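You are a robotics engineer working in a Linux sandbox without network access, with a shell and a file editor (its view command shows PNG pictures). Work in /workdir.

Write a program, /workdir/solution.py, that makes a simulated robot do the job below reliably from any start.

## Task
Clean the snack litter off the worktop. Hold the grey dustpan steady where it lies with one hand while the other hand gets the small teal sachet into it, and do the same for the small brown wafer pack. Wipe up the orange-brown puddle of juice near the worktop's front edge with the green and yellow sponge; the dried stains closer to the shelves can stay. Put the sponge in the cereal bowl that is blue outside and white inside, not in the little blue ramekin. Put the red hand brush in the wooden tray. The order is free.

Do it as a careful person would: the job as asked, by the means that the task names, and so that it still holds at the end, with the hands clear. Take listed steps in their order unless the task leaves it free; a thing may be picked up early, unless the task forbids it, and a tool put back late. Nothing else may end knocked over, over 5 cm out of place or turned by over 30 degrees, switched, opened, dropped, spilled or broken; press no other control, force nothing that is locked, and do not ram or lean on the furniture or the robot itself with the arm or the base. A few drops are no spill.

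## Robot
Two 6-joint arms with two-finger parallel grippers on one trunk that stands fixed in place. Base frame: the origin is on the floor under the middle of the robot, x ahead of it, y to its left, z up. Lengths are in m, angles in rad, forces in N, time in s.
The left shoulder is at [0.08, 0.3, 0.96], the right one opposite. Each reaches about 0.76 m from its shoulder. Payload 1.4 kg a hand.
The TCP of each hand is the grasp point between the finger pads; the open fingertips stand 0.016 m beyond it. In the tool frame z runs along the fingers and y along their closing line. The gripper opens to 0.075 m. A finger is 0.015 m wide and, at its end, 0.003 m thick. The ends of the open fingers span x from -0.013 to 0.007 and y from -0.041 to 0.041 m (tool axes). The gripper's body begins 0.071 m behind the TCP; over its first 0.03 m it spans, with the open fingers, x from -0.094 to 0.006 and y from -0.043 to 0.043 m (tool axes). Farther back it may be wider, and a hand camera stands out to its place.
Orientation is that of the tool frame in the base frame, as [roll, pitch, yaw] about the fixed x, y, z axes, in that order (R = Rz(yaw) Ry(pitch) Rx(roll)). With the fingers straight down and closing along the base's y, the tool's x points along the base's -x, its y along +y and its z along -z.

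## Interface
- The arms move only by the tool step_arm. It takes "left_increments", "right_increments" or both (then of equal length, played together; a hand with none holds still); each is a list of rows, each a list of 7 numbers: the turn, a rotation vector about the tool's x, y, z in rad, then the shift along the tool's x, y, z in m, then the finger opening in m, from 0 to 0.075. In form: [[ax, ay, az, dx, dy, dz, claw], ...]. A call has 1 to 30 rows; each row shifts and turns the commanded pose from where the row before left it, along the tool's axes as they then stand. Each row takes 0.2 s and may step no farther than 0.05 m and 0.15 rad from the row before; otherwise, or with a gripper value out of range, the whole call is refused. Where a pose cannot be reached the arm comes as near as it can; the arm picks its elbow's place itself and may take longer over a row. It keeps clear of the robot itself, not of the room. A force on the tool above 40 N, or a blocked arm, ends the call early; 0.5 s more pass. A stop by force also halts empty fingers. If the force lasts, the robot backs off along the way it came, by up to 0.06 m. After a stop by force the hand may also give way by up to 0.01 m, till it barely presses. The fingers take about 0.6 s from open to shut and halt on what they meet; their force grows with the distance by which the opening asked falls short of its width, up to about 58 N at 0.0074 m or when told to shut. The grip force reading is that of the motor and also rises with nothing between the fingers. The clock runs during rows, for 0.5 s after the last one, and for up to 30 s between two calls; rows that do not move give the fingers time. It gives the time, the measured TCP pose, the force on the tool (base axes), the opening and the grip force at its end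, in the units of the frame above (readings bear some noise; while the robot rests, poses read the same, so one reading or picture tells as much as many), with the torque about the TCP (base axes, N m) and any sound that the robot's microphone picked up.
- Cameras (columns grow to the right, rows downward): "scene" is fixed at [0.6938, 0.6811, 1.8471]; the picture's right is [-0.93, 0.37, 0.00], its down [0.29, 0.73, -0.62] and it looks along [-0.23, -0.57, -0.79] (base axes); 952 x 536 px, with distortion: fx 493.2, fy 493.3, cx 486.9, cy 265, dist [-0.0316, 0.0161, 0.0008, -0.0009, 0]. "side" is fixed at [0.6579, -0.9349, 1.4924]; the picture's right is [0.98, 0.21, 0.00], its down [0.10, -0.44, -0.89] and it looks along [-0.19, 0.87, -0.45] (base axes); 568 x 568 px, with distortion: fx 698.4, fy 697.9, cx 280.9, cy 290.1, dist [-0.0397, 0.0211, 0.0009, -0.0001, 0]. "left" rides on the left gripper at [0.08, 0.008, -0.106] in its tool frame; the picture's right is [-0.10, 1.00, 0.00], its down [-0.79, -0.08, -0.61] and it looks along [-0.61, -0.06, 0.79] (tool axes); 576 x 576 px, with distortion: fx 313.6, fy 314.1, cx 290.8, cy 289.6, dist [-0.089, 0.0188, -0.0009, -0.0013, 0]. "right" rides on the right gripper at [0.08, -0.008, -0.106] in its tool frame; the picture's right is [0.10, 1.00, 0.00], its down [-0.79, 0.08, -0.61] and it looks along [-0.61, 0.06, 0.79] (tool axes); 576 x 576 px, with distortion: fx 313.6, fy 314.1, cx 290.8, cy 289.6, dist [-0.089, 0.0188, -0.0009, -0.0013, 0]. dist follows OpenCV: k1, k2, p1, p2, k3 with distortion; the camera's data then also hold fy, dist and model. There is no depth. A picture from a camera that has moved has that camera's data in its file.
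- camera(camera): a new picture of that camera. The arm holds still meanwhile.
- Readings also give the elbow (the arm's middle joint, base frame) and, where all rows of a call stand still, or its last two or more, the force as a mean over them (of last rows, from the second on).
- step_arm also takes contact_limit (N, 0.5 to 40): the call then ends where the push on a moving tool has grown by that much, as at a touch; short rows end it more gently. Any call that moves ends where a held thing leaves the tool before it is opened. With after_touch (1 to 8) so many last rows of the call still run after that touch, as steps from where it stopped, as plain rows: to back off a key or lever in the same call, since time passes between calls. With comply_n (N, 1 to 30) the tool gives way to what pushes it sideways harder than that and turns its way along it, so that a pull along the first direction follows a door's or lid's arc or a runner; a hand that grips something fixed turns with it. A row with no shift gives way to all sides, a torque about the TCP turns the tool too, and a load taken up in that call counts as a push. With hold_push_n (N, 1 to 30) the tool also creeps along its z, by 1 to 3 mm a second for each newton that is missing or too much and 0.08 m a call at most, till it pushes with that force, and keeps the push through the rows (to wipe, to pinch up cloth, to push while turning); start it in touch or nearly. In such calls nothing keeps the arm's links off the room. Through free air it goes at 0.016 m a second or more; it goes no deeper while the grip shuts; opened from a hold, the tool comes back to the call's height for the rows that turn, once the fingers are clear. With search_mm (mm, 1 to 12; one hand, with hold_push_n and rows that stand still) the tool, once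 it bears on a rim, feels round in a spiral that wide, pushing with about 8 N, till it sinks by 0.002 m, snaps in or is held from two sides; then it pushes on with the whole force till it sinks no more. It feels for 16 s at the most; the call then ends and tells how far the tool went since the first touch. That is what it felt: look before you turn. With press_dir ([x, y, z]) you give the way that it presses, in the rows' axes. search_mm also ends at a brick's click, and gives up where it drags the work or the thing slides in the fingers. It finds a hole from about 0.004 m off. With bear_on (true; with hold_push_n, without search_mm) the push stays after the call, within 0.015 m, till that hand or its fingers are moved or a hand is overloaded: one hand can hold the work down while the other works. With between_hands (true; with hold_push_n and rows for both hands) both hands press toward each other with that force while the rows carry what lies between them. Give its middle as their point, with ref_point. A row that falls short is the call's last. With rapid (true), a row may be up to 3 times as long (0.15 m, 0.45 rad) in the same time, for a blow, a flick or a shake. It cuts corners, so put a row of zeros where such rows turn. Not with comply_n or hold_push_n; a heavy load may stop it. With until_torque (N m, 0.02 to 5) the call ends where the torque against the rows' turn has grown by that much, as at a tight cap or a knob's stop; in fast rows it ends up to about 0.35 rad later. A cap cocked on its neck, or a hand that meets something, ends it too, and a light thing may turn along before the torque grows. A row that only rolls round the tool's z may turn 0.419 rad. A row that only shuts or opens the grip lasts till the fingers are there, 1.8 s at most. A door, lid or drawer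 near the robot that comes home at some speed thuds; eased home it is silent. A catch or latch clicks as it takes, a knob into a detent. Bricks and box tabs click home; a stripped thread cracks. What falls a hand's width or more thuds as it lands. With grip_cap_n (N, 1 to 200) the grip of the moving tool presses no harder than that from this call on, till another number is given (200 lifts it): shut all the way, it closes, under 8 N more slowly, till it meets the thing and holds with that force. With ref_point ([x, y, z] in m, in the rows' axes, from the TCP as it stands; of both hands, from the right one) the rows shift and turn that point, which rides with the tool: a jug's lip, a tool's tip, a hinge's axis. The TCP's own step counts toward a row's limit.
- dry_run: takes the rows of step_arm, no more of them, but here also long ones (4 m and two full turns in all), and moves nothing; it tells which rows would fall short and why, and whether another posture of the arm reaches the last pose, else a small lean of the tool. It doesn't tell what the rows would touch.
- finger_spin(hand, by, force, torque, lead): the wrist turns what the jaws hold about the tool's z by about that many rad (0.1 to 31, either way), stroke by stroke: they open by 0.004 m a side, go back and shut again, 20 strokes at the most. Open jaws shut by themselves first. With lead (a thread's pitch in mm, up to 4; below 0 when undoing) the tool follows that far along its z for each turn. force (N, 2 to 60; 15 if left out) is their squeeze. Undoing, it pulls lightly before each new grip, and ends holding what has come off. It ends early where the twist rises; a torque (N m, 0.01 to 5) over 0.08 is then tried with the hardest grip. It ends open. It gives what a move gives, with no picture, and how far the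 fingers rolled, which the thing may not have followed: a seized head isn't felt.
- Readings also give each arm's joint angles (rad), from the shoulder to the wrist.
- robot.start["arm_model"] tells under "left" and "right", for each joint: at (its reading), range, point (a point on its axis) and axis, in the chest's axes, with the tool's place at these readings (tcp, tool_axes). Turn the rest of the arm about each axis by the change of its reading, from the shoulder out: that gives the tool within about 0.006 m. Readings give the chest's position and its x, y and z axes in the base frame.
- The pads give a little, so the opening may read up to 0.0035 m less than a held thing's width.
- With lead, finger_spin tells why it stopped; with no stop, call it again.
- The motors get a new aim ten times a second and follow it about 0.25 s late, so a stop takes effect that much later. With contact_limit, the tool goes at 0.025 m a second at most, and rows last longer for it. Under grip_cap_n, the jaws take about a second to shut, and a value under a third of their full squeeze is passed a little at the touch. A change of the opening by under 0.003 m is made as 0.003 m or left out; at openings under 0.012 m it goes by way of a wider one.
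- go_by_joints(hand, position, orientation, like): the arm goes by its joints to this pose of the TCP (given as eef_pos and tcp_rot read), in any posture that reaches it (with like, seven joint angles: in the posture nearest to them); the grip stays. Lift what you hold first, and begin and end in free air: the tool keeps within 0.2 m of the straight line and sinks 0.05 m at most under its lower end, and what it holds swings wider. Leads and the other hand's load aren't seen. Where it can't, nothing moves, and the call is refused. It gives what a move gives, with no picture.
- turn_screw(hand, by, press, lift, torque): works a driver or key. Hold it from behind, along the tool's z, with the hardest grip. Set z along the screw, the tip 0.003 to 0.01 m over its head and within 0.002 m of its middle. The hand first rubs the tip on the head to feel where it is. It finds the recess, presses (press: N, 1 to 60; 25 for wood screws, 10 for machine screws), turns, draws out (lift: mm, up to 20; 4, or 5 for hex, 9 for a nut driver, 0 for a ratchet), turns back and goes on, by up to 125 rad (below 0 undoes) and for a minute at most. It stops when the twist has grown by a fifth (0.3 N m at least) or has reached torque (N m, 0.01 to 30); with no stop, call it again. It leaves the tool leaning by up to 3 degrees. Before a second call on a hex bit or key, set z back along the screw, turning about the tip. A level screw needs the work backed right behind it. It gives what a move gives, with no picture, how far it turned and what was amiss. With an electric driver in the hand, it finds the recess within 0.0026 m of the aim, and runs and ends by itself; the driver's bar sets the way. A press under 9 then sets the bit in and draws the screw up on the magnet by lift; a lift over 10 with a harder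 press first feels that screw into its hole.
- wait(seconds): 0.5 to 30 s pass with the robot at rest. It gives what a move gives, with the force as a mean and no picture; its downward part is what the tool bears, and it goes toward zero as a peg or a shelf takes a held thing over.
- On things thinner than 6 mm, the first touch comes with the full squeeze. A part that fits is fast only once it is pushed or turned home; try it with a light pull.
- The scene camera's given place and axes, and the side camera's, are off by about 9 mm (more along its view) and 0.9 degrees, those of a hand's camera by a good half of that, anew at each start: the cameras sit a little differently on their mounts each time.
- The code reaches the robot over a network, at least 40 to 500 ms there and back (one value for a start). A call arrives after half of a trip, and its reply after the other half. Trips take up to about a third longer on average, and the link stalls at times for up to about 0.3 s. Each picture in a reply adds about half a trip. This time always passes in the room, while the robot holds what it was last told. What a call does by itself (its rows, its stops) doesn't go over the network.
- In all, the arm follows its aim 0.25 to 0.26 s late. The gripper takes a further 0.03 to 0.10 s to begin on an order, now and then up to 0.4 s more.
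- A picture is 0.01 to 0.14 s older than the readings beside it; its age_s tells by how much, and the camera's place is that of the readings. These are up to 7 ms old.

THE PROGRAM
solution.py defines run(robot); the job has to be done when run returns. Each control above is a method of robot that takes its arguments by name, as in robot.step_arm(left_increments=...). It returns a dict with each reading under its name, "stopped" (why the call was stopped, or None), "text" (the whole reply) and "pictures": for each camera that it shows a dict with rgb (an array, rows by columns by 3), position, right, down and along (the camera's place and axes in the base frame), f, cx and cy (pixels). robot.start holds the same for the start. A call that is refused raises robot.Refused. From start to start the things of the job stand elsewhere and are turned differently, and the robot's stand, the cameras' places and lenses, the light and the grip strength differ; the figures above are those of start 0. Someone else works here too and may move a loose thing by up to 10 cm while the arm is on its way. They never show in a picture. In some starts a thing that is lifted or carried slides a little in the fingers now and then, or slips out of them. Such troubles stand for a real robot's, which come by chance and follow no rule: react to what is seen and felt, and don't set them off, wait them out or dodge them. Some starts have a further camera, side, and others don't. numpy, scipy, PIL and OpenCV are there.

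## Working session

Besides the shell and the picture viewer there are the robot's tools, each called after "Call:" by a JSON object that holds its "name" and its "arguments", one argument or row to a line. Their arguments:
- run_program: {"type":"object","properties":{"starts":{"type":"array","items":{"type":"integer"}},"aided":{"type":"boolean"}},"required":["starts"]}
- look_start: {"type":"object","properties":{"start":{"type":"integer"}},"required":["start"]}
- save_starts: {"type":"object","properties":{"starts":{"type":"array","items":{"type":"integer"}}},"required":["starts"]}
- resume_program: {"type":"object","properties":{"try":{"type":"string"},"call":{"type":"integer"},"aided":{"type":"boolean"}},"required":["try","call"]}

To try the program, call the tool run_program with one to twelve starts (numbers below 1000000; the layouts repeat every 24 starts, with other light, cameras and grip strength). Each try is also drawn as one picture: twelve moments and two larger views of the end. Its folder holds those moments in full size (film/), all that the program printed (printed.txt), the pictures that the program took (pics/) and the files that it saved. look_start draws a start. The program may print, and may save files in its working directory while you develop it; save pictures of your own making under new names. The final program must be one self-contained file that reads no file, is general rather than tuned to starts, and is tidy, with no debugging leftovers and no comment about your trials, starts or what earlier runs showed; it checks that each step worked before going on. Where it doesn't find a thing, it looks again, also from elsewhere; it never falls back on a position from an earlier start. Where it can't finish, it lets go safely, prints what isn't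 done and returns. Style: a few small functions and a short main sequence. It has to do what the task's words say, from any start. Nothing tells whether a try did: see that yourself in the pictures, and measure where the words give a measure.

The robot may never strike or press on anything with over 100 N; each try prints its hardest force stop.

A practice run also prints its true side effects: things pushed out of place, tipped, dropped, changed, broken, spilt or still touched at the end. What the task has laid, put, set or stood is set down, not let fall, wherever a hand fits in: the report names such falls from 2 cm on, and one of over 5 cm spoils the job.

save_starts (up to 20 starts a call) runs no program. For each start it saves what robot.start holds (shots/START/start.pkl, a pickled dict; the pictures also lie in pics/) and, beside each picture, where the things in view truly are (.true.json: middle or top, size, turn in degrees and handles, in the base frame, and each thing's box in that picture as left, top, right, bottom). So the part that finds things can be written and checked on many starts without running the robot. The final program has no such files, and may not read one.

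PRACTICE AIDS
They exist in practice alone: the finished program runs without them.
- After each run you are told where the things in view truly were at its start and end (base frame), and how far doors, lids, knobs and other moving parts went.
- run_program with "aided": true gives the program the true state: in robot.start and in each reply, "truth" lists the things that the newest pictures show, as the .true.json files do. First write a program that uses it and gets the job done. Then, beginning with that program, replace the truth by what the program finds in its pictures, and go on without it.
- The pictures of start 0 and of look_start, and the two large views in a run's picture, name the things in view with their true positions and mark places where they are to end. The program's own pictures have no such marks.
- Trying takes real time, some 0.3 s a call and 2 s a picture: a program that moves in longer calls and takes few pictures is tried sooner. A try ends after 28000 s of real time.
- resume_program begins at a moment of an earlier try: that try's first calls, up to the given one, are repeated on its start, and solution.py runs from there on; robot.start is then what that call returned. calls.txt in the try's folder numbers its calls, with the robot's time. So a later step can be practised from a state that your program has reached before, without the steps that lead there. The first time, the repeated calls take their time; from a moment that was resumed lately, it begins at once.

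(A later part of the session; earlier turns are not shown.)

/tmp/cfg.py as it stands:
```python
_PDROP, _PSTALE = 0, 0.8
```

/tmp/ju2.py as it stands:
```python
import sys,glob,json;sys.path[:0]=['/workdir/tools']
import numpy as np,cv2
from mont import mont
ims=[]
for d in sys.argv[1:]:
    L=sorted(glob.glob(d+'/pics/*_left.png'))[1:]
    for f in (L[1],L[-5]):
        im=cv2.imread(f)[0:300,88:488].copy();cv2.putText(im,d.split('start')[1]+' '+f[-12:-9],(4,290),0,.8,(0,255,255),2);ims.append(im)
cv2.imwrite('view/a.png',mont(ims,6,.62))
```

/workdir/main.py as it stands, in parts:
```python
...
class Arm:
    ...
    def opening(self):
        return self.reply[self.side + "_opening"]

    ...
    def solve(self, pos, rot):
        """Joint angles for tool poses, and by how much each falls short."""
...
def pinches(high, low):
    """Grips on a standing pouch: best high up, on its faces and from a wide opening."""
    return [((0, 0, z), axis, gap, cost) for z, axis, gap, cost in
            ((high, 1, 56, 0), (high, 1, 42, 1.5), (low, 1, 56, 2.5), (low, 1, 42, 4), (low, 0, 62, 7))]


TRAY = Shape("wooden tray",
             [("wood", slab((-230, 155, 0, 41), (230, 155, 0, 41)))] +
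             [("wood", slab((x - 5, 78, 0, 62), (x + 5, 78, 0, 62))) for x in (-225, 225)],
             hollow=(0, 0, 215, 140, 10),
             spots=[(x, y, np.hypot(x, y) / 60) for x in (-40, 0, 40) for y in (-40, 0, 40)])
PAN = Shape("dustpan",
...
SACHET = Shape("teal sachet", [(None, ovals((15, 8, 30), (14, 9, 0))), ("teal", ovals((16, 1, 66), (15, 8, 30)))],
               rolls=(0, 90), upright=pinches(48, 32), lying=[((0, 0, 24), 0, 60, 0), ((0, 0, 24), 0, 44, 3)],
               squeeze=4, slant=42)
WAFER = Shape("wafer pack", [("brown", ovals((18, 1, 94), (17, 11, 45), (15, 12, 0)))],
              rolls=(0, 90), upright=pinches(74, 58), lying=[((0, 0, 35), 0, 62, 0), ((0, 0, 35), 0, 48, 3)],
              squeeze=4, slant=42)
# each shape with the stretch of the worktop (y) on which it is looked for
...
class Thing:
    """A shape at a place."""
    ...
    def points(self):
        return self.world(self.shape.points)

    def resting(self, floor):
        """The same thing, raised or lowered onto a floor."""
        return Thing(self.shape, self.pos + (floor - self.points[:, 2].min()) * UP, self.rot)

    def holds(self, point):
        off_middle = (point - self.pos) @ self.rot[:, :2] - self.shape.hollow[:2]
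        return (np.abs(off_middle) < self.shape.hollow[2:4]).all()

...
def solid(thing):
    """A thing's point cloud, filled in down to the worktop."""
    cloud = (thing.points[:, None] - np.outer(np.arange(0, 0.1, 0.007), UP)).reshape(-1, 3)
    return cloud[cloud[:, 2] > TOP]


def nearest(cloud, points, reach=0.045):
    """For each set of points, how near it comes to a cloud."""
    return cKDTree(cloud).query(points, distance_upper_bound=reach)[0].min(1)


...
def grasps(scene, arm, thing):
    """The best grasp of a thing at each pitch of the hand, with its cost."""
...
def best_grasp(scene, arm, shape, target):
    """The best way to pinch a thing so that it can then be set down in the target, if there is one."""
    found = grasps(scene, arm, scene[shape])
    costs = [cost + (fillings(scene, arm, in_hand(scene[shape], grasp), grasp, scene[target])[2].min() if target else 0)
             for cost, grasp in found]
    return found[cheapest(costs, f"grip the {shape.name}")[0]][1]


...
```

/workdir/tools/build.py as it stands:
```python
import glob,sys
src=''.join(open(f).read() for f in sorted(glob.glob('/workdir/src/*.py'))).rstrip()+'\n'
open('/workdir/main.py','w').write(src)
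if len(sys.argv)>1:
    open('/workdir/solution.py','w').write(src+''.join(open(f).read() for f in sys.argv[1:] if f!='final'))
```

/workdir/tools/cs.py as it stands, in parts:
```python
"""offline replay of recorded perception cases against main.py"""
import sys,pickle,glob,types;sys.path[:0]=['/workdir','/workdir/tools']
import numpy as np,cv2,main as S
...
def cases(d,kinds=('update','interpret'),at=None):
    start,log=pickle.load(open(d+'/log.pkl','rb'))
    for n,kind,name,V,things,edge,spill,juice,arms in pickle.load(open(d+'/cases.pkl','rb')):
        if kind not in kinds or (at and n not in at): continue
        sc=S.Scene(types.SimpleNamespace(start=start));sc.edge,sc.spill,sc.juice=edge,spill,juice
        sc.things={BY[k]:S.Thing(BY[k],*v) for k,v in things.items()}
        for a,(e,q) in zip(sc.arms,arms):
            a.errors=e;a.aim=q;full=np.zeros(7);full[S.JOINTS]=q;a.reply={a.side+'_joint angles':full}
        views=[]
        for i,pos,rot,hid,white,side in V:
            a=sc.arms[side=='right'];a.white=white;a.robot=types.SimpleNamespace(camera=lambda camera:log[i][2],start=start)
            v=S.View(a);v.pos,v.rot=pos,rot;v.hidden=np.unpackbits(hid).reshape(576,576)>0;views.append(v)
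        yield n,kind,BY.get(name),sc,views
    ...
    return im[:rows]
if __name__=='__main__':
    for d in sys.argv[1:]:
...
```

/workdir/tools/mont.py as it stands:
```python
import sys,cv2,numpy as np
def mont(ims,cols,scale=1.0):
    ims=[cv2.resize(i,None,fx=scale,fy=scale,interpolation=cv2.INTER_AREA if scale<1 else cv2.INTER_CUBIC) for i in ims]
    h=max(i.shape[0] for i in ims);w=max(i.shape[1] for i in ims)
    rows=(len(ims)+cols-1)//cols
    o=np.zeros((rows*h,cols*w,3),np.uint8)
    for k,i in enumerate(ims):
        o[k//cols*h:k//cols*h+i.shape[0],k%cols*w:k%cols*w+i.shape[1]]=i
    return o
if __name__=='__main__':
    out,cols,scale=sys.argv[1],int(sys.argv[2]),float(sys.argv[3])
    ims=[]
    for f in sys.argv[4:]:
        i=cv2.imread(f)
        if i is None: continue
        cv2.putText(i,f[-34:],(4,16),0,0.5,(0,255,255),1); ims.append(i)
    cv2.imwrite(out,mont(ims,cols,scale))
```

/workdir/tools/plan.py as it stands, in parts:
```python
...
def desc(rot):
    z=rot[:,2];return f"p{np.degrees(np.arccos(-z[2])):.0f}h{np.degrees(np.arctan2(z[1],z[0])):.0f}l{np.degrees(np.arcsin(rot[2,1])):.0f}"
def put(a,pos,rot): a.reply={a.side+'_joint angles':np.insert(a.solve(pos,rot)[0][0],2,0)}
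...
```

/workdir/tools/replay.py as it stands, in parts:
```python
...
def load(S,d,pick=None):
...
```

Call:
{"name": "run_program", "arguments": {
  "starts": [108,109,110,111,112,113,114,115,116,117,118,119]
}}

```text
start 108: the program ran to its end; ended at 388 s after 176 calls; force stops 0; side effects: none; picture: runs/026_start108/film.png
truly, at the start (base frame, m): dustpan middle [0.542, 0.05, 0.912], turned 0.0 degrees; mint sachet middle [0.571, 0.267, 0.913], turned 63.0 degrees; wafer pack middle [0.517, 0.339, 0.927], turned 177.0 degrees; sponge middle [0.454, 0.442, 0.896]; cereal bowl middle [0.657, 0.416, 0.914], turned -89.0 degrees; hand brush middle [0.625, -0.127, 0.919], turned -178.0 degrees; wooden tray middle [0.585, -0.33, 0.911], turned 0.0 degrees; flour scoop middle [0.48, -0.6, 0.901], turned -70.0 degrees; kitchen scale tare button middle [0.664, 0.535, 0.899], slid to -0.0 (shut 0.0, open 0.002)
truly, at the end (base frame, m): dustpan middle [0.542, 0.048, 0.912], turned 0.0 degrees; mint sachet middle [0.602, 0.045, 0.894]; wafer pack middle [0.541, 0.047, 0.93]; sponge middle [0.663, 0.419, 0.922], turned 36.0 degrees; cereal bowl middle [0.657, 0.416, 0.914], turned -89.0 degrees; hand brush middle [0.592, -0.33, 0.928], turned -178.0 degrees; wooden tray middle [0.585, -0.33, 0.911], turned 0.0 degrees; flour scoop middle [0.48, -0.6, 0.901], turned -70.0 degrees; kitchen scale tare button middle [0.664, 0.535, 0.899], slid to -0.0 (shut 0.0, open 0.002)
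truly, parts that move: kitchen scale tare button slides from 0 (shut) to 2 (open) mm: -0 at the start, -0 to -0 on the way, -0 at the end; top right pantry counter drawer slides from 0 (shut) to 705 (open) mm: 0 at the start, 0 to 0 on the way, 0 at the end; dial turns from 0 (shut) to 355 (open) degrees: 0 at the start, 0 to 0 on the way, 0 at the end; second right pantry counter drawer slides from 0 (shut) to 705 (open) mm: 0 at the start, 0 to 0 on the way, 0 at the end; middle pantry counter cupboard door turns from 0 (shut) to 94 (open) degrees: 0 at the start, 0 to 0 on the way, 0 at the end; left pantry counter cupboard door turns from 0 (shut) to 94 (open) degrees: 0 at the start, 0 to 0 on the way, 0 at the end

start 109: the program ran to its end; ended at 695 s after 307 calls; force stops 0; side effects: mint sachet was dropped, not set down; mint sachet was let fall 7 cm into its place; picture: runs/026_start109/film.png
truly, at the start (base frame, m): dustpan middle [0.534, -0.034, 0.912], turned 3.0 degrees; mint sachet middle [0.591, 0.155, 0.913], turned 168.0 degrees; wafer pack middle [0.723, 0.217, 0.927], turned -5.0 degrees; sponge middle [0.451, 0.375, 0.896]; cereal bowl middle [0.601, 0.305, 0.914], turned -97.0 degrees; hand brush middle [0.479, -0.225, 0.919], turned 0.0 degrees; wooden tray middle [0.585, -0.43, 0.911], turned 0.0 degrees; flour scoop middle [0.48, -0.7, 0.901], turned -70.0 degrees; kitchen scale tare button middle [0.664, 0.435, 0.899], slid to -0.0 (shut 0.0, open 0.002); ramekin middle [0.52, 0.66, 0.903], turned -90.0 degrees
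truly, at the end (base frame, m): dustpan middle [0.535, -0.035, 0.912], turned 3.0 degrees; mint sachet middle [0.618, 0.189, 0.885]; wafer pack middle [0.556, -0.092, 0.929]; sponge middle [0.607, 0.307, 0.921], turned 7.0 degrees; cereal bowl middle [0.601, 0.305, 0.914], turned -97.0 degrees; hand brush middle [0.607, -0.394, 0.928], turned -1.0 degrees; wooden tray middle [0.585, -0.43, 0.911], turned 0.0 degrees; flour scoop middle [0.48, -0.7, 0.901], turned -70.0 degrees; ramekin middle [0.52, 0.66, 0.903], turned -90.0 degrees; kitchen scale tare button middle [0.664, 0.435, 0.899], slid to -0.0 (shut 0.0, open 0.002)
truly, parts that move: kitchen scale tare button slides from 0 (shut) to 2 (open) mm: -0 at the start, -0 to -0 on the way, -0 at the end; dial turns from 0 (shut) to 355 (open) degrees: 0 at the start, 0 to 0 on the way, 0 at the end; middle pantry counter cupboard door turns from 0 (shut) to 94 (open) degrees: 0 at the start, 0 to 0 on the way, 0 at the end; left pantry counter cupboard door turns from 0 (shut) to 94 (open) degrees: 0 at the start, 0 to 0 on the way, 0 at the end
Starting over: the left arm was stopped (stopped in row 5 (left hand): the held thing left the tool; the commanded pose is now the measured one)
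Starting over: there is no room to grip the teal sachet
Starting over: there is no room to grip the teal sachet
Starting over: there is no room to grip the teal sachet
Not done: the teal sachet into the dustpan

start 110: the program ran to its end; ended at 389 s after 175 calls; force stops 0; side effects: none; picture: runs/026_start110/film.png
truly, at the start (base frame, m): dustpan middle [0.542, -0.05, 0.912], turned 0.0 degrees; mint sachet middle [0.533, 0.184, 0.913], turned 30.0 degrees; wafer pack middle [0.643, 0.149, 0.927], turned -140.0 degrees; sponge middle [0.416, 0.397, 0.896]; cereal bowl middle [0.67, 0.273, 0.914], turned -171.0 degrees; hand brush middle [0.479, -0.225, 0.919], turned 0.0 degrees; wooden tray middle [0.585, -0.43, 0.911], turned 0.0 degrees; flour scoop middle [0.48, -0.7, 0.901], turned -70.0 degrees; ramekin middle [0.52, 0.66, 0.903], turned -90.0 degrees
truly, at the end (base frame, m): dustpan middle [0.543, -0.052, 0.912], turned 0.0 degrees; mint sachet middle [0.558, -0.095, 0.916]; wafer pack middle [0.549, -0.052, 0.929]; sponge middle [0.668, 0.275, 0.921]; cereal bowl middle [0.67, 0.273, 0.914], turned -170.0 degrees; hand brush middle [0.55, -0.438, 0.928], turned 0.0 degrees; wooden tray middle [0.585, -0.43, 0.911], turned 0.0 degrees; ramekin middle [0.52, 0.66, 0.903], turned -90.0 degrees; flour scoop middle [0.48, -0.7, 0.901], turned -70.0 degrees; kitchen scale tare button middle [0.664, 0.435, 0.899], slid to -0.0 (shut 0.0, open 0.002)
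truly, parts that move: kitchen scale tare button slides from 0 (shut) to 2 (open) mm: -0 at the start, -0 to -0 on the way, -0 at the end; dial turns from 0 (shut) to 355 (open) degrees: 0 at the start, 0 to 0 on the way, 0 at the end; left pantry counter cupboard door turns from 0 (shut) to 94 (open) degrees: 0 at the start, 0 to 0 on the way, 0 at the end; middle pantry counter cupboard door turns from 0 (shut) to 94 (open) degrees: 0 at the start, 0 to 0 on the way, 0 at the end

start 111: the program ran to its end; ended at 400 s after 177 calls; force stops 0; side effects: none; picture: runs/026_start111/film.png
truly, at the start (base frame, m): dustpan middle [0.542, 0.1, 0.912], turned 0.0 degrees; mint sachet middle [0.525, 0.307, 0.913], turned 149.0 degrees; wafer pack middle [0.623, 0.257, 0.927], turned -19.0 degrees; sponge middle [0.411, 0.554, 0.896]; cereal bowl middle [0.612, 0.441, 0.914], turned 173.0 degrees; hand brush middle [0.587, -0.069, 0.919], turned -176.0 degrees; wooden tray middle [0.585, -0.28, 0.911], turned 0.0 degrees; flour scoop middle [0.48, -0.55, 0.901], turned -70.0 degrees; cereal bowl middle [0.5, -0.78, 0.914], turned -90.0 degrees
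truly, at the end (base frame, m): dustpan middle [0.542, 0.099, 0.912], turned 0.0 degrees; mint sachet middle [0.567, 0.139, 0.916]; wafer pack middle [0.545, 0.099, 0.93]; sponge middle [0.617, 0.444, 0.921], turned -160.0 degrees; cereal bowl middle [0.612, 0.441, 0.914], turned 173.0 degrees; hand brush middle [0.589, -0.286, 0.928], turned -176.0 degrees; wooden tray middle [0.585, -0.28, 0.911], turned 0.0 degrees; flour scoop middle [0.48, -0.55, 0.901], turned -70.0 degrees; jar lid middle [0.7, -0.53, 0.972], turned -90.0 degrees
truly, parts that move: kitchen scale tare button slides from 0 (shut) to 2 (open) mm: -0 at the start, -0 to -0 on the way, -0 at the end; dial turns from 0 (shut) to 355 (open) degrees: 0 at the start, 0 to 0 on the way, 0 at the end; middle pantry counter cupboard door turns from 0 (shut) to 94 (open) degrees: 0 at the start, 0 to 0 on the way, 0 at the end; left pantry counter cupboard door turns from 0 (shut) to 94 (open) degrees: 0 at the start, 0 to 0 on the way, 0 at the end

start 112: the program ran to its end; ended at 399 s after 179 calls; force stops 0; side effects: none; picture: runs/026_start112/film.png
truly, at the start (base frame, m): dustpan middle [0.542, 0.05, 0.912], turned 0.0 degrees; mint sachet middle [0.599, 0.235, 0.913], turned -132.0 degrees; wafer pack middle [0.679, 0.218, 0.927], turned -146.0 degrees; sponge middle [0.441, 0.414, 0.896]; cereal bowl middle [0.644, 0.368, 0.914], turned 108.0 degrees; hand brush middle [0.554, -0.128, 0.919], turned -178.0 degrees; wooden tray middle [0.585, -0.33, 0.911], turned 0.0 degrees; flour scoop middle [0.48, -0.6, 0.901], turned -70.0 degrees
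truly, at the end (base frame, m): dustpan middle [0.543, 0.048, 0.912], turned 1.0 degrees; mint sachet middle [0.564, 0.086, 0.916]; wafer pack middle [0.54, 0.005, 0.929]; sponge middle [0.648, 0.369, 0.921], turned 3.0 degrees; cereal bowl middle [0.644, 0.368, 0.914], turned 108.0 degrees; hand brush middle [0.589, -0.332, 0.928], turned -179.0 degrees; wooden tray middle [0.585, -0.33, 0.911], turned 0.0 degrees; flour scoop middle [0.48, -0.6, 0.901], turned -70.0 degrees; kitchen scale tare button middle [0.664, 0.535, 0.899], slid to -0.0 (shut 0.0, open 0.002)
truly, parts that move: kitchen scale tare button slides from 0 (shut) to 2 (open) mm: -0 at the start, -0 to -0 on the way, -0 at the end; top right pantry counter drawer slides from 0 (shut) to 705 (open) mm: 0 at the start, 0 to 0 on the way, 0 at the end; dial turns from 0 (shut) to 355 (open) degrees: 0 at the start, 0 to 0 on the way, 0 at the end; second right pantry counter drawer slides from 0 (shut) to 705 (open) mm: 0 at the start, 0 to 0 on the way, 0 at the end; middle pantry counter cupboard door turns from 0 (shut) to 94 (open) degrees: 0 at the start, 0 to 0 on the way, 0 at the end

start 113: the program ran to its end; ended at 375 s after 176 calls; force stops 0; side effects: none; picture: runs/026_start113/film.png
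truly, at the start (base frame, m): dustpan middle [0.492, 0.0, 0.912], turned 0.0 degrees; mint sachet middle [0.522, 0.175, 0.913], turned 143.0 degrees; wafer pack middle [0.676, 0.18, 0.927], turned -154.0 degrees; sponge middle [0.423, 0.482, 0.896]; cereal bowl middle [0.632, 0.352, 0.914], turned 84.0 degrees; hand brush middle [0.429, -0.175, 0.919], turned 0.0 degrees; wooden tray middle [0.535, -0.38, 0.911], turned 0.0 degrees; flour scoop middle [0.43, -0.65, 0.901], turned -70.0 degrees; kitchen scale tare button middle [0.614, 0.485, 0.899], slid to -0.0 (shut 0.0, open 0.002)
truly, at the end (base frame, m): dustpan middle [0.493, -0.004, 0.912], turned 0.0 degrees; mint sachet middle [0.508, -0.047, 0.917]; wafer pack middle [0.497, -0.001, 0.929]; sponge middle [0.633, 0.354, 0.92], turned -154.0 degrees; cereal bowl middle [0.632, 0.352, 0.914], turned 84.0 degrees; hand brush middle [0.542, -0.384, 0.928], turned 0.0 degrees; wooden tray middle [0.535, -0.38, 0.911], turned 0.0 degrees; flour scoop middle [0.43, -0.65, 0.901], turned -70.0 degrees; kitchen scale tare button middle [0.614, 0.485, 0.899], slid to -0.0 (shut 0.0, open 0.002); ramekin middle [0.47, 0.71, 0.903], turned -90.0 degrees; jar lid middle [0.65, -0.63, 0.972], turned -90.0 degrees
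truly, parts that move: kitchen scale tare button slides from 0 (shut) to 2 (open) mm: -0 at the start, -0 to -0 on the way, -0 at the end; dial turns from 0 (shut) to 355 (open) degrees: 0 at the start, 0 to 0 on the way, 0 at the end

start 114: the program ran to its end; ended at 397 s after 180 calls; force stops 0; side effects: none; picture: runs/026_start114/film.png
truly, at the start (base frame, m): dustpan middle [0.542, 0.05, 0.912], turned 0.0 degrees; mint sachet middle [0.536, 0.201, 0.913], turned -89.0 degrees; wafer pack middle [0.695, 0.203, 0.927], turned -18.0 degrees; sponge middle [0.519, 0.417, 0.896]; cereal bowl middle [0.675, 0.365, 0.914], turned 111.0 degrees; hand brush middle [0.497, -0.121, 0.919], turned -1.0 degrees; wooden tray middle [0.585, -0.33, 0.911], turned 0.0 degrees; flour scoop middle [0.48, -0.6, 0.901], turned -70.0 degrees; kitchen scale tare button middle [0.664, 0.535, 0.899], slid to -0.0 (shut 0.0, open 0.002)
truly, at the end (base frame, m): dustpan middle [0.543, 0.051, 0.912], turned 1.0 degrees; mint sachet middle [0.539, 0.093, 0.916]; wafer pack middle [0.537, 0.052, 0.929]; sponge middle [0.681, 0.367, 0.922], turned -171.0 degrees; cereal bowl middle [0.675, 0.365, 0.914], turned 111.0 degrees; hand brush middle [0.548, -0.34, 0.928], turned -1.0 degrees; wooden tray middle [0.585, -0.33, 0.911], turned 0.0 degrees; flour scoop middle [0.48, -0.6, 0.901], turned -70.0 degrees; kitchen scale tare button middle [0.664, 0.535, 0.899], slid to -0.0 (shut 0.0, open 0.002); jar lid middle [0.7, -0.58, 0.972], turned -90.0 degrees
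truly, parts that move: kitchen scale tare button slides from 0 (shut) to 2 (open) mm: -0 at the start, -0 to -0 on the way, -0 at the end; dial turns from 0 (shut) to 355 (open) degrees: 0 at the start, 0 to 0 on the way, 0 at the end; middle pantry counter cupboard door turns from 0 (shut) to 94 (open) degrees: 0 at the start, 0 to 0 on the way, 0 at the end

start 115: the program ran to its end; ended at 398 s after 177 calls; force stops 0; side effects: none; picture: runs/026_start115/film.png
truly, at the start (base frame, m): dustpan middle [0.548, -0.031, 0.912], turned 2.0 degrees; mint sachet middle [0.533, 0.162, 0.913], turned 153.0 degrees; wafer pack middle [0.532, 0.235, 0.927], turned -12.0 degrees; sponge middle [0.42, 0.432, 0.896]; cereal bowl middle [0.642, 0.304, 0.914], turned -178.0 degrees; hand brush middle [0.646, -0.215, 0.919], turned 178.0 degrees; wooden tray middle [0.585, -0.43, 0.911], turned 0.0 degrees; flour scoop middle [0.48, -0.7, 0.901], turned -70.0 degrees; kitchen scale tare button middle [0.664, 0.435, 0.899], slid to -0.0 (shut 0.0, open 0.002); ramekin middle [0.52, 0.66, 0.903], turned -90.0 degrees
truly, at the end (base frame, m): dustpan middle [0.55, -0.032, 0.912], turned 2.0 degrees; mint sachet middle [0.572, 0.011, 0.917]; wafer pack middle [0.552, -0.077, 0.93]; sponge middle [0.647, 0.307, 0.922]; cereal bowl middle [0.642, 0.304, 0.914], turned -178.0 degrees; hand brush middle [0.586, -0.433, 0.928], turned 178.0 degrees; wooden tray middle [0.585, -0.43, 0.911], turned 0.0 degrees; ramekin middle [0.52, 0.66, 0.903], turned -90.0 degrees; flour scoop middle [0.48, -0.7, 0.901], turned -70.0 degrees; kitchen scale tare button middle [0.664, 0.435, 0.899], slid to -0.0 (shut 0.0, open 0.002)
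truly, parts that move: kitchen scale tare button slides from 0 (shut) to 2 (open) mm: -0 at the start, -0 to -0 on the way, -0 at the end; dial turns from 0 (shut) to 355 (open) degrees: 0 at the start, 0 to 0 on the way, 0 at the end

start 116: the program ran to its end; ended at 424 s after 179 calls; force stops 0; side effects: none; picture: runs/026_start116/film.png
truly, at the start (base frame, m): dustpan middle [0.487, 0.063, 0.912], turned -2.0 degrees; mint sachet middle [0.525, 0.267, 0.913], turned 10.0 degrees; wafer pack middle [0.723, 0.199, 0.927], turned -5.0 degrees; sponge middle [0.535, 0.47, 0.896]; cereal bowl middle [0.695, 0.359, 0.914], turned 95.0 degrees; hand brush middle [0.467, -0.122, 0.919], turned -5.0 degrees; wooden tray middle [0.585, -0.33, 0.911], turned 0.0 degrees; flour scoop middle [0.48, -0.6, 0.901], turned -70.0 degrees; kitchen scale tare button middle [0.664, 0.535, 0.899], slid to -0.0 (shut 0.0, open 0.002)
truly, at the end (base frame, m): dustpan middle [0.488, 0.061, 0.912], turned -1.0 degrees; mint sachet middle [0.508, 0.06, 0.916]; wafer pack middle [0.484, 0.017, 0.929]; sponge middle [0.701, 0.358, 0.921], turned 10.0 degrees; cereal bowl middle [0.695, 0.359, 0.914], turned 95.0 degrees; hand brush middle [0.548, -0.333, 0.928], turned -5.0 degrees; wooden tray middle [0.585, -0.33, 0.911], turned 0.0 degrees; flour scoop middle [0.48, -0.6, 0.901], turned -70.0 degrees; kitchen scale tare button middle [0.664, 0.535, 0.899], slid to -0.0 (shut 0.0, open 0.002)
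truly, parts that move: kitchen scale tare button slides from 0 (shut) to 2 (open) mm: -0 at the start, -0 to -0 on the way, -0 at the end; dial turns from 0 (shut) to 355 (open) degrees: 0 at the start, 0 to 0 on the way, 0 at the end; middle pantry counter cupboard door turns from 0 (shut) to 94 (open) degrees: 0 at the start, 0 to 0 on the way, 0 at the end

start 117: the program ran to its end; ended at 387 s after 178 calls; force stops 0; side effects: none; picture: runs/026_start117/film.png
truly, at the start (base frame, m): dustpan middle [0.542, 0.1, 0.912], turned 0.0 degrees; mint sachet middle [0.524, 0.318, 0.913], turned 127.0 degrees; wafer pack middle [0.73, 0.29, 0.927], turned -172.0 degrees; sponge middle [0.431, 0.613, 0.896]; cereal bowl middle [0.707, 0.426, 0.914], turned -151.0 degrees; hand brush middle [0.465, -0.053, 0.919], turned 0.0 degrees; wooden tray middle [0.585, -0.28, 0.911], turned 0.0 degrees; flour scoop middle [0.48, -0.55, 0.901], turned -70.0 degrees; cereal bowl middle [0.5, -0.78, 0.914], turned -90.0 degrees
truly, at the end (base frame, m): dustpan middle [0.542, 0.097, 0.912], turned 0.0 degrees; mint sachet middle [0.564, 0.139, 0.916]; wafer pack middle [0.545, 0.048, 0.929]; sponge middle [0.715, 0.43, 0.923], turned -158.0 degrees; cereal bowl middle [0.707, 0.426, 0.914], turned -151.0 degrees; hand brush middle [0.59, -0.281, 0.928], turned 1.0 degrees; wooden tray middle [0.585, -0.28, 0.911], turned 0.0 degrees; flour scoop middle [0.48, -0.55, 0.901], turned -70.0 degrees; jar lid middle [0.7, -0.53, 0.972], turned -90.0 degrees; kitchen scale tare button middle [0.664, 0.585, 0.899], slid to -0.0 (shut 0.0, open 0.002)
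truly, parts that move: kitchen scale tare button slides from 0 (shut) to 2 (open) mm: -0 at the start, -0 to -0 on the way, -0 at the end; dial turns from 0 (shut) to 355 (open) degrees: 0 at the start, 0 to 0 on the way, 0 at the end; middle pantry counter cupboard door turns from 0 (shut) to 94 (open) degrees: 0 at the start, 0 to 0 on the way, 0 at the end; left pantry counter cupboard door turns from 0 (shut) to 94 (open) degrees: 0 at the start, 0 to 0 on the way, 0 at the end

start 118: the program ran to its end; ended at 419 s after 177 calls; force stops 0; side effects: none; picture: runs/026_start118/film.png
truly, at the start (base frame, m): dustpan middle [0.532, 0.002, 0.912], turned -2.0 degrees; mint sachet middle [0.513, 0.214, 0.913], turned 14.0 degrees; wafer pack middle [0.623, 0.158, 0.927], turned -179.0 degrees; sponge middle [0.378, 0.455, 0.896]; cereal bowl middle [0.661, 0.328, 0.914], turned 76.0 degrees; hand brush middle [0.596, -0.171, 0.919], turned 179.0 degrees; wooden tray middle [0.535, -0.38, 0.911], turned 0.0 degrees; flour scoop middle [0.43, -0.65, 0.901], turned -70.0 degrees; kitchen scale tare button middle [0.614, 0.485, 0.899], slid to -0.0 (shut 0.0, open 0.002); jar lid middle [0.65, -0.63, 0.972], turned -90.0 degrees
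truly, at the end (base frame, m): dustpan middle [0.532, -0.001, 0.912], turned -2.0 degrees; mint sachet middle [0.556, 0.042, 0.916]; wafer pack middle [0.533, -0.044, 0.929]; sponge middle [0.666, 0.327, 0.921], turned -19.0 degrees; cereal bowl middle [0.661, 0.328, 0.914], turned 76.0 degrees; hand brush middle [0.543, -0.385, 0.928], turned 179.0 degrees; wooden tray middle [0.535, -0.38, 0.911], turned 0.0 degrees; flour scoop middle [0.43, -0.65, 0.901], turned -70.0 degrees; kitchen scale tare button middle [0.614, 0.485, 0.899], slid to -0.0 (shut 0.0, open 0.002); ramekin middle [0.47, 0.71, 0.903], turned -90.0 degrees; jar lid middle [0.65, -0.63, 0.972], turned -90.0 degrees
truly, parts that move: kitchen scale tare button slides from 0 (shut) to 2 (open) mm: -0 at the start, -0 to -0 on the way, -0 at the end; dial turns from 0 (shut) to 355 (open) degrees: 0 at the start, 0 to 0 on the way, 0 at the end; left pantry counter cupboard door turns from 0 (shut) to 94 (open) degrees: 0 at the start, 0 to 0 on the way, 0 at the end; middle pantry counter cupboard door turns from 0 (shut) to 94 (open) degrees: 0 at the start, 0 to 0 on the way, 0 at the end

start 119: the program ran to its end; ended at 424 s after 176 calls; force stops 0; side effects: none; picture: runs/026_start119/film.png
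truly, at the start (base frame, m): dustpan middle [0.542, 0.05, 0.912], turned 0.0 degrees; mint sachet middle [0.472, 0.209, 0.913], turned 53.0 degrees; wafer pack middle [0.726, 0.268, 0.927], turned -148.0 degrees; sponge middle [0.414, 0.45, 0.896]; cereal bowl middle [0.682, 0.39, 0.914], turned -12.0 degrees; hand brush middle [0.479, -0.125, 0.919], turned 0.0 degrees; wooden tray middle [0.585, -0.33, 0.911], turned 0.0 degrees; flour scoop middle [0.48, -0.6, 0.901], turned -70.0 degrees; kitchen scale tare button middle [0.664, 0.535, 0.899], slid to -0.0 (shut 0.0, open 0.002)
truly, at the end (base frame, m): dustpan middle [0.543, 0.049, 0.912], turned 0.0 degrees; mint sachet middle [0.537, 0.11, 0.891]; wafer pack middle [0.562, -0.007, 0.929]; sponge middle [0.688, 0.391, 0.921], turned 6.0 degrees; cereal bowl middle [0.682, 0.39, 0.914], turned -12.0 degrees; hand brush middle [0.546, -0.332, 0.928], turned 0.0 degrees; wooden tray middle [0.585, -0.33, 0.911], turned 0.0 degrees; flour scoop middle [0.48, -0.6, 0.901], turned -70.0 degrees; kitchen scale tare button middle [0.664, 0.535, 0.899], slid to -0.0 (shut 0.0, open 0.002); jar lid middle [0.7, -0.58, 0.972], turned -90.0 degrees
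truly, parts that move: kitchen scale tare button slides from 0 (shut) to 2 (open) mm: -0 at the start, -0 to -0 on the way, -0 at the end; dial turns from 0 (shut) to 355 (open) degrees: 0 at the start, 0 to 0 on the way, 0 at the end; middle pantry counter cupboard door turns from 0 (shut) to 94 (open) degrees: 0 at the start, 0 to 0 on the way, 0 at the end; left pantry counter cupboard door turns from 0 (shut) to 94 (open) degrees: 0 at the start, 0 to 0 on the way, 0 at the end
```

```bash
cd /workdir; sed -i 's/\[0:300,88:488\]/[0:260,40:440]/; s/(4,290)/(4,250)/' /tmp/ju2.py; python3 /tmp/ju2.py runs/026_start1{08,09,10,11,12,13,14,15,16,17,18,19}; ls runs/026_start109/pics | grep png | tr '\n' ' ' | sed 's/.png//g'; sed -n '60,100p' runs/026_start109/calls.txt | awk '{printf "%s:%s:%s ",$1,$2,substr($4,1,1)}'
```

```text
000_left 000_right 000_scene 000_side 002_left 005_left 007_left 010_left 012_left 015_left 019_right 021_right 024_right 026_right 029_right 031_right 036_right 038_right 050_right 052_right 066_right 069_right 071_right 074_right 084_left 086_left 106_left 108_left 110_left 113_left 115_left 117_left 121_right 123_right 125_right 127_right 130_right 132_right 136_right 138_right 151_left 154_left 156_left 158_left 160_left 162_left 166_right 168_right 170_right 172_right 174_right 177_right 181_right 183_right 192_left 194_left 214_left 216_left 221_left 223_left 244_left 246_left 258_left 260_left 263_right 265_right 273_left 275_left 282_left 284_left 286_left 288_left 290_left 292_left 296_right 298_right 300_right 302_right 304_right 306_right 310_right 312_right 324_left 326_left 329_left 331_left 333_left 335_left 338_right 340_right 342_right 344_right 346_right 348_right 60:136.5:s 61:138.2:s 62:139.5:s 63:140.6:s 64:145.1:s 65:153.9:s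 66:154.0:c 67:157.4:s 68:157.6:c 69:164.3:s 70:165.4:s 71:166.9:s 72:168.2:s 73:169.5:s 74:174.6:s 75:176.0:s 76:178.6:s 77:181.4:s 78:183.3:s 79:187.6:s 80:191.0:s 81:192.7:s 82:197.8:s 83:199.9:s 84:200.0:c 85:202.8:s 86:202.9:c 87:205.7:s 88:205.9:c 89:208.6:s 90:208.8:c 91:211.8:s 92:211.9:c 93:216.9:s 94:217.0:c 95:220.0:s 96:221.6:s 97:221.7:c 98:224.5:s 99:224.7:c 100:227.2:s 
```

View /workdir/view/a.png

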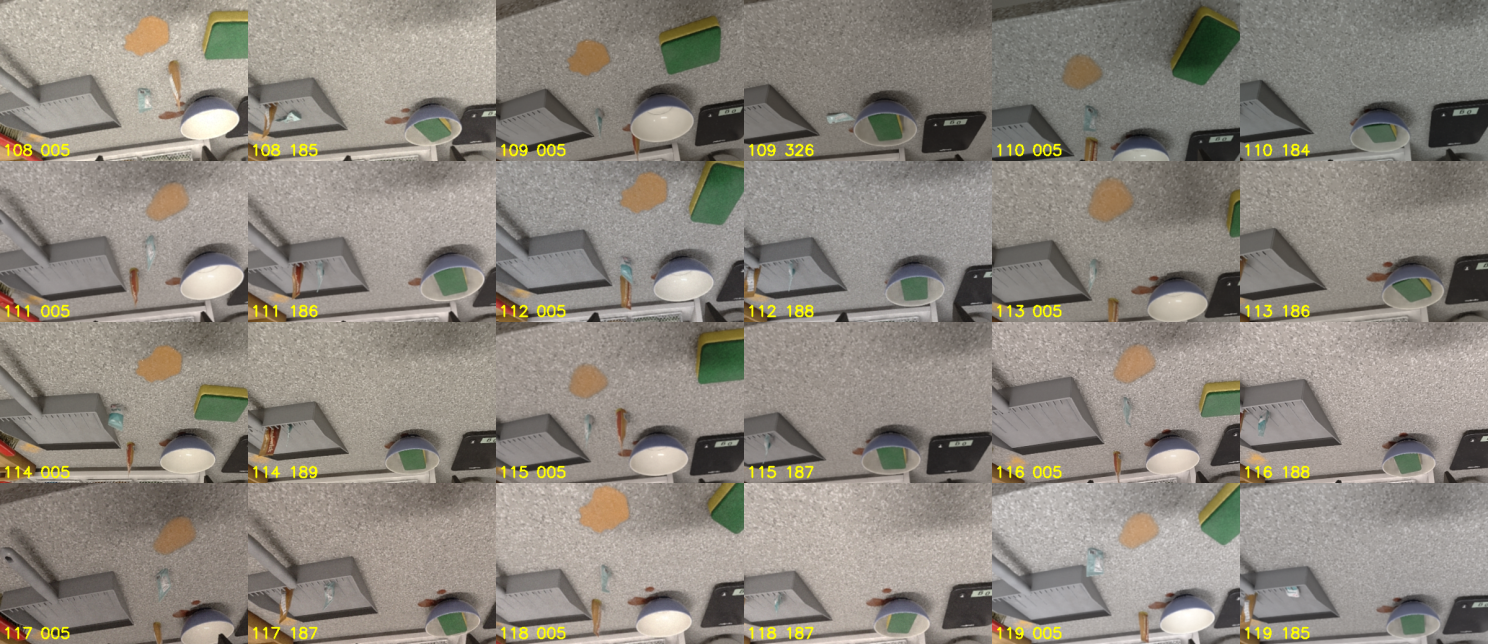

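```bash
cd /workdir; export OMP_NUM_THREADS=1; cat > tools/mc.py <<'E'
"""Monte Carlo: can a fallen pouch be gripped again? mc.py PART VARIANT..."""
import sys,glob,copy;sys.path[:0]=['/workdir/tools']
from cs import *
D=sorted(glob.glob('runs/019_*')+glob.glob('runs/020_*'))+['runs/024_start97','runs/022_start27','runs/018_start24','runs/018_start30','runs/021_start26','runs/021_start29']
def put(a,pos,rot): a.reply={a.side+'_joint angles':np.insert(a.solve(pos,rot)[0][0],2,0),a.side+'_opening':.05}
def samples(dirs,n=3):
    for d in dirs:
        rng=np.random.default_rng(int(d.split('start')[1]))
        _,_,_,sc,_=next(c for c in cases(d,('update',)) if c[2] is S.PAN)
        g=S.best_grasp(sc,sc.right,S.PAN,None);put(sc.right,g.pos,g.rot);base=dict(sc.things)
        for sh in (S.SACHET,S.WAFER):
            k=0
            while k<n:
                sc.things=dict(base);sc.things.pop(S.WAFER if sh is S.SACHET else S.SACHET);t=sc.things.pop(sh)
                p=t.pos+rng.uniform(0,.5)*(sc[S.PAN].pos-t.pos)+rng.normal(0,.028,3)
                t=S.Thing(sh,p,S.Rot.from_euler('xz',[np.pi/2,rng.uniform(0,7)]).as_matrix()).resting(S.TOP)
                if p[0]>sc.edge+.42 or sc[S.PAN].holds(p) or min(S.nearest(S.solid(o),t.points[None])[0] for o in sc.things.values())<.004: continue
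                sc.things[sh]=t;k+=1;yield d,sc,sh
def desc(rot):
    z=rot[:,2];return f"p{np.degrees(np.arccos(-z[2])):.0f}h{np.degrees(np.arctan2(z[1],z[0])):.0f}"
def lying(sh,grips):
    mid=np.array([0,0,sh.size[2]/2]);sh.grips[1]=[(np.array([0,0,z/1000])-mid,ax,o/1000,c) for z,ax,o,c in grips]
V={'old':{S.SACHET:[(24,0,60,0),(24,0,44,3)],S.WAFER:[(35,0,62,0),(35,0,48,3)]},
   'more':{S.SACHET:[(z,0,o,0) for z in (12,24,40) for o in (46,60,75)],S.WAFER:[(z,0,o,0) for z in (15,35,60) for o in (50,62,75)]}}
if __name__=='__main__':
    for d,sc,sh in samples(D[int(sys.argv[1])::2]):
        t=sc[sh];rel=t.pos-[.08,.3,0];ax=t.rot[:,2];o=[]
        for v in sys.argv[2:]:
            if v in V: lying(sh,V[v][sh])
            o.append(int(bool(S.grasps(sc,sc.left,t))))
        gap={k.name[-4:]:int(1000*S.nearest(S.solid(sc[k]),t.points[None],.2)[0].clip(0,.2)) for k in (S.PAN,S.BOWL)}
        print(*o,sh.name[:5],f"r{np.hypot(*rel[:2]):.2f} a{abs((np.degrees(np.arctan2(ax[1],ax[0])-np.arctan2(rel[1],rel[0]))+90)%180-90):.0f}",*gap.values(),flush=True)
E
timeout 570 python3 tools/mc.py 0 old more > /tmp/a.txt & timeout 570 python3 tools/mc.py 1 old more > /tmp/b.txt; wait; cat /tmp/a.txt /tmp/b.txt | cut -c1-9 | sort | uniq -c; cat /tmp/a.txt /tmp/b.txt | grep "^0 0" | cut -c5- | sort -k2 | paste - - - -
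```

```text
      3 0 0 teal 
     10 0 0 wafer
      1 0 1 teal 
      8 0 1 wafer
     62 1 1 teal 
     48 1 1 wafer
teal  r0.42 a70 9 200	teal  r0.44 a70 9 200	teal  r0.46 a38 4 200	wafer r0.59 a84 5 48
wafer r0.61 a84 4 95	wafer r0.62 a58 4 104	wafer r0.62 a81 21 27	wafer r0.63 a68 5 84
wafer r0.65 a72 8 69	wafer r0.65 a87 6 87	wafer r0.66 a53 58 15	wafer r0.69 a39 12 113
wafer r0.71 a17 11 162			
```

```bash
cd /workdir; cat tools/redo.py | head -30; python3 - <<'E'
def sub(p,*pairs):
    s=open(p).read()
    for a,b in pairs:
        assert s.count(a)==1,(p,a,s.count(a));s=s.replace(a,b)
    open(p,'w').write(s)
sub('src/d_things.py',
('''(low, 0, 62, 7))]
''','''(low, 0, 62, 7))]


def edge_grips(narrowest, *places):
    """Grips across a lying pouch, at places along it in their order of merit."""
    return [((0, 0, z), 0, gap, 2 * rank + cost) for rank, z in enumerate(places)
            for gap, cost in ((61, 0), (75, 1), (narrowest, 3))]
'''),
("lying=[((0, 0, 24), 0, 60, 0), ((0, 0, 24), 0, 44, 3)],\n               squeeze=4","lying=edge_grips(45, 24, 40, 12), squeeze=4"),
("lying=[((0, 0, 35), 0, 62, 0), ((0, 0, 35), 0, 48, 3)],\n              squeeze=4","lying=edge_grips(49, 35, 60, 15), squeeze=4"))
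E
python3 tools/build.py; awk 'length>120' main.py; python3 tools/mont.py view/a.png 3 0.7 runs/026_start109/pics/{084,086,110,113,115,117}_left.png
```

```text
"""writes a solution.py that replays logged step calls first..last of a try, in chunks, with pictures in between"""
import sys,pickle
d,a,b,chunk=sys.argv[1],*map(int,sys.argv[2:5]);s,log=pickle.load(open(d+'/log.pkl','rb'))
calls=[k for n,k,r in log[a-1:b] if n=='step_arm']
open('/workdir/solution.py','w').write(f'''
import cv2,numpy as np
CALLS={calls!r}
def run(robot):
    n=0
    def snap(side,r):
        nonlocal n
        p=robot.camera(camera=side);cv2.imwrite(f"s{{n:02d}}.jpg",p["pictures"][side]["rgb"][:400,:,::-1]);n+=1
        open("t.txt","a").write(f"{{n-1}} {{r.get(side+'_eef_pos')}} o{{r.get(side+'_opening')}} "+str([(t["name"][:5],t["centre"]) for t in p.get("truth",[]) if t["name"][:5] in ("mint ","wafer","hand ")])+"\\n")
    side="left" if "left_increments" in CALLS[0] else "right"
    snap(side,robot.start)
    for k in CALLS:
        rows=k[side+"_increments"]
        for i in range(0,len(rows),{chunk}):
            snap(side,robot.step_arm(**{{**k,side+"_increments":rows[i:i+{chunk}]}}))
''')
```

View /workdir/view/a.png

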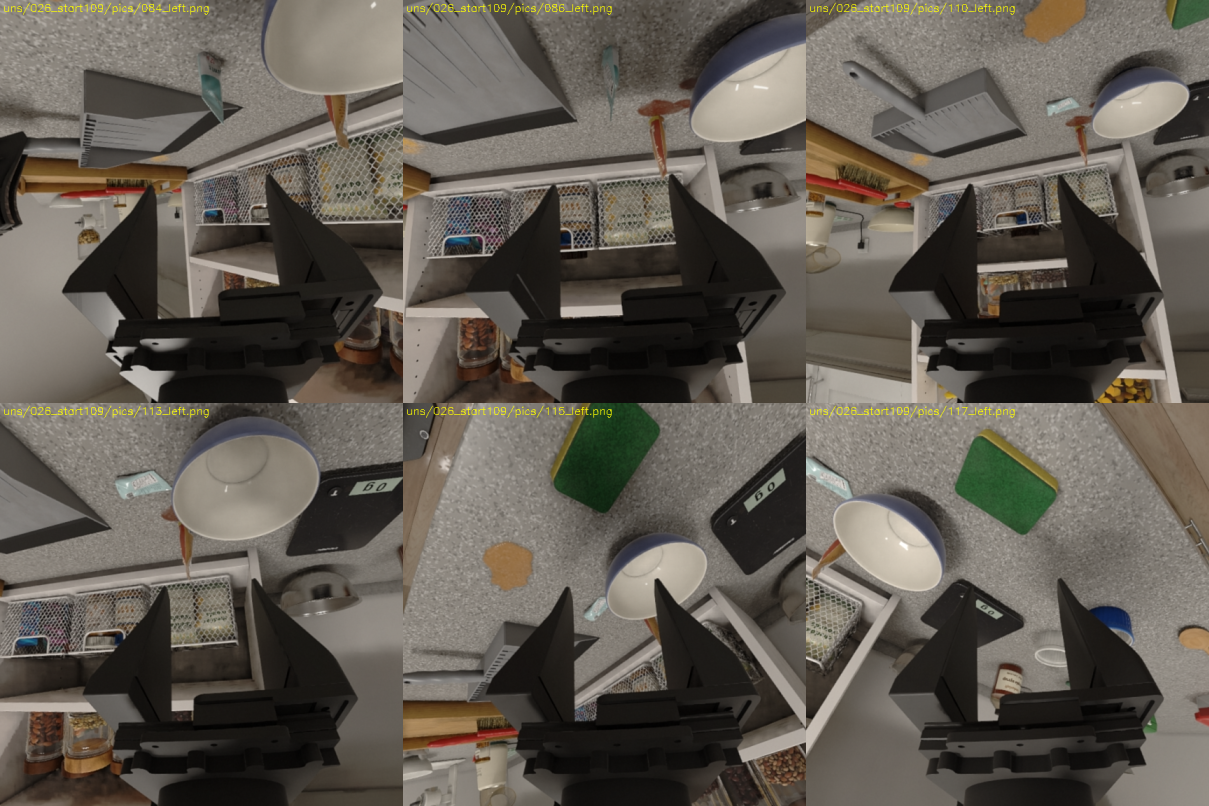

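```bash
cd /workdir; cat > tools/resume.py <<'E'


# ---- resume shim: the start data of an earlier try on the same layout, with the present readings
_run3 = run
def run(robot):
    class R:
        start = {**_pk.load(open(_START, "rb"))[0], **{k: v for k, v in robot.start.items() if k != "pictures"}}
        Refused = robot.Refused
        def __getattr__(s, name): return getattr(robot, name)
    _run3(R())
E
echo '_START = "/workdir/runs/019_start37/log.pkl"' > /tmp/cfg.py; python3 tools/build.py tools/dev.py tools/resume.py /tmp/cfg.py
```

```text
(no output)
```

Call:
{"name": "resume_program", "arguments": {
  "try": "026_start109",
  "call": 82
}}

```text
start 109: the program ran to its end; ended at 744 s after 249 calls; force stops 0; side effects: none; picture: runs/027_start109/film.png
truly, at the start (base frame, m): dustpan middle [0.534, -0.034, 0.912], turned 3.0 degrees; mint sachet middle [0.591, 0.155, 0.913], turned 168.0 degrees; wafer pack middle [0.723, 0.217, 0.927], turned -5.0 degrees; sponge middle [0.451, 0.375, 0.896]; cereal bowl middle [0.601, 0.305, 0.914], turned -97.0 degrees; hand brush middle [0.479, -0.225, 0.919], turned 0.0 degrees; wooden tray middle [0.585, -0.43, 0.911], turned 0.0 degrees; flour scoop middle [0.48, -0.7, 0.901], turned -70.0 degrees; kitchen scale tare button middle [0.664, 0.435, 0.899], slid to -0.0 (shut 0.0, open 0.002); ramekin middle [0.52, 0.66, 0.903], turned -90.0 degrees
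truly, at the end (base frame, m): dustpan middle [0.535, -0.036, 0.912], turned 3.0 degrees; mint sachet middle [0.561, 0.004, 0.888]; wafer pack middle [0.587, -0.093, 0.891]; sponge middle [0.608, 0.316, 0.921], turned 12.0 degrees; cereal bowl middle [0.604, 0.312, 0.914], turned -91.0 degrees; hand brush middle [0.607, -0.394, 0.928], turned -1.0 degrees; wooden tray middle [0.585, -0.43, 0.911], turned 0.0 degrees; flour scoop middle [0.48, -0.7, 0.901], turned -70.0 degrees; ramekin middle [0.52, 0.66, 0.903], turned -90.0 degrees; kitchen scale tare button middle [0.664, 0.435, 0.899], slid to -0.0 (shut 0.0, open 0.002)
truly, parts that move: kitchen scale tare button slides from 0 (shut) to 2 (open) mm: -0 at the start, -0 to -0 on the way, -0 at the end; top right pantry counter drawer slides from 0 (shut) to 705 (open) mm: 0 at the start, 0 to 0 on the way, 0 at the end; dial turns from 0 (shut) to 355 (open) degrees: 0 at the start, 0 to 0 on the way, 0 at the end; middle pantry counter cupboard door turns from 0 (shut) to 94 (open) degrees: 0 at the start, 0 to 0 on the way, 0 at the end
  FAIL 36 do_chore there is no room to grip the teal sachet
  FAIL 80 do_chore there is no room to grip the teal sachet
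```

```bash
cd /workdir; python3 tools/build.py final; grep -v "look" runs/027_start109/trace.txt | cut -c1-170
```

```text
26 juice [991]
26 survey  tray[571, -444] stpan[529, -47] brush[605, -404]  bowl[609, 294] mekin[533, 651] ponge[456, 366] achet[611, 175]LY  pack[721, 200] [991]
30 see dustpan  [529, -47, 912] d [0, 0] y0 q0.39/0.39 
35 down [400, -50, 51] r p60 h1 l0 err [-2, -1, -1] aim [-2, -2, -6] e2.19 F [0.0, 0.0, 2.0]
36 grip r (15,) 22 15.3
  FAIL 36 do_chore there is no room to grip the teal sachet
66 juice [968]
66 survey  tray[571, -444] stpan[529, -47] brush[605, -404]  bowl[608, 294] mekin[532, 650] ponge[455, 367] achet[612, 175]LY  pack[721, 201] [968]
70 see dustpan  [529, -47, 912] d [0, 0] y0 q0.39/0.39 
75 down [400, -50, 51] r p60 h1 l0 err [0, 0, -1] aim [-1, 0, -7] e2.18 F [0.0, -1.0, 2.0]
76 grip r (15,) 22 15.0
80 see teal sachet  [613, 177, 889] d [1, 2] y1 q0.37/0.40 LY
  FAIL 80 do_chore there is no room to grip the teal sachet
110 juice [992]
110 survey  tray[571, -444] stpan[529, -47] brush[598, -407]  bowl[608, 294] mekin[533, 652] ponge[456, 367] achet[611, 176]LY  pack[721, 201] [992]
114 see dustpan  [529, -47, 912] d [0, 0] y0 q0.40/0.40 
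119 down [400, -50, 51] r p60 h1 l0 err [0, 0, 0] aim [-1, 1, -6] e2.18 F [0.0, -2.0, 3.0]
120 grip r (15,) 22 15.2
124 see wafer pack  [719, 201, 927] d [-2, 0] y-2 q0.21/0.21 
130 down [719, 201, 74] l p65 h15 l0 err [0, 1, 2] aim [4, 6, 1] e0.98 F [5.0, -1.0, 2.0]
131 grip l (4,) 3 5.0
138 down [526, -92, 82] l p65 h-90 l-0 err [0, 0, -2] aim [5, 3, 2] e0.93 F [7.0, -3.0, 1.0]
145 see wafer pack MOVED [578, -104, 895] d [53, -13] y110 q-0.32/0.36 LY
145 done wafer pack t 525.8
152 see sponge  [456, 368, 896] d [0, 1] y0 q0.92/0.93 
157 down [456, 368, 23] l p30 h96 l0 err [-1, 0, -1] aim [0, 3, -7] e1.46 F [0.0, -0.0, 1.0]
158 grip l (12,) 44 6.8
164 down [443, 187, 22] l p30 h22 l0 err [-1, 0, 1] aim [2, 3, -5] e1.86 F [1.0, -2.0, 3.0]
169 juice []
171 see cereal bowl  [614, 296, 912] d [6, 2] y-0 q0.66/0.74 
177 down [614, 297, 47] l p30 h7 l0 err [-2, 0, -1] aim [5, 4, 2] e0.82 F [8.0, -0.0, 3.0]
184 see sponge  [622, 292, 918] d [8, -4] y-3 q0.58/0.67 
184 done sponge t 615.3
188 see dustpan  [529, -47, 912] d [0, 0] y0 q0.32/0.32 
193 down [400, -50, 51] r p60 h1 l0 err [-1, -1, -1] aim [0, 0, -7] e2.19 F [-1.0, -1.0, 2.0]
194 grip r (15,) 22 15.7
198 see teal sachet  [613, 176, 889] d [2, 0] y3 q0.38/0.43 LY
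204 down [613, 169, 16] l p40 h-43 l0 err [13, -9, 18] aim [-5, 5, -37] e1.25 F [2.0, -2.0, 12.0]
205 grip l (4,) 3 5.6
212 down [546, -27, 40] l p47 h-69 l5 err [0, -1, 1] aim [5, 1, 0] e1.10 F [-2.0, 1.0, 0.0]
219 see teal sachet  [550, -6, 892] d [7, 0] y3 q0.08/0.30 LY
219 done teal sachet t 684.5
249 juice []
249 survey  tray[571, -444] stpan[529, -47] brush[598, -407]  bowl[611, 301] mekin[532, 651] ponge[622, 306] achet[550, -5]LY  pack[579, -103]LY []
Starting over: there is no room to grip the teal sachet
Starting over: there is no room to grip the teal sachet
```

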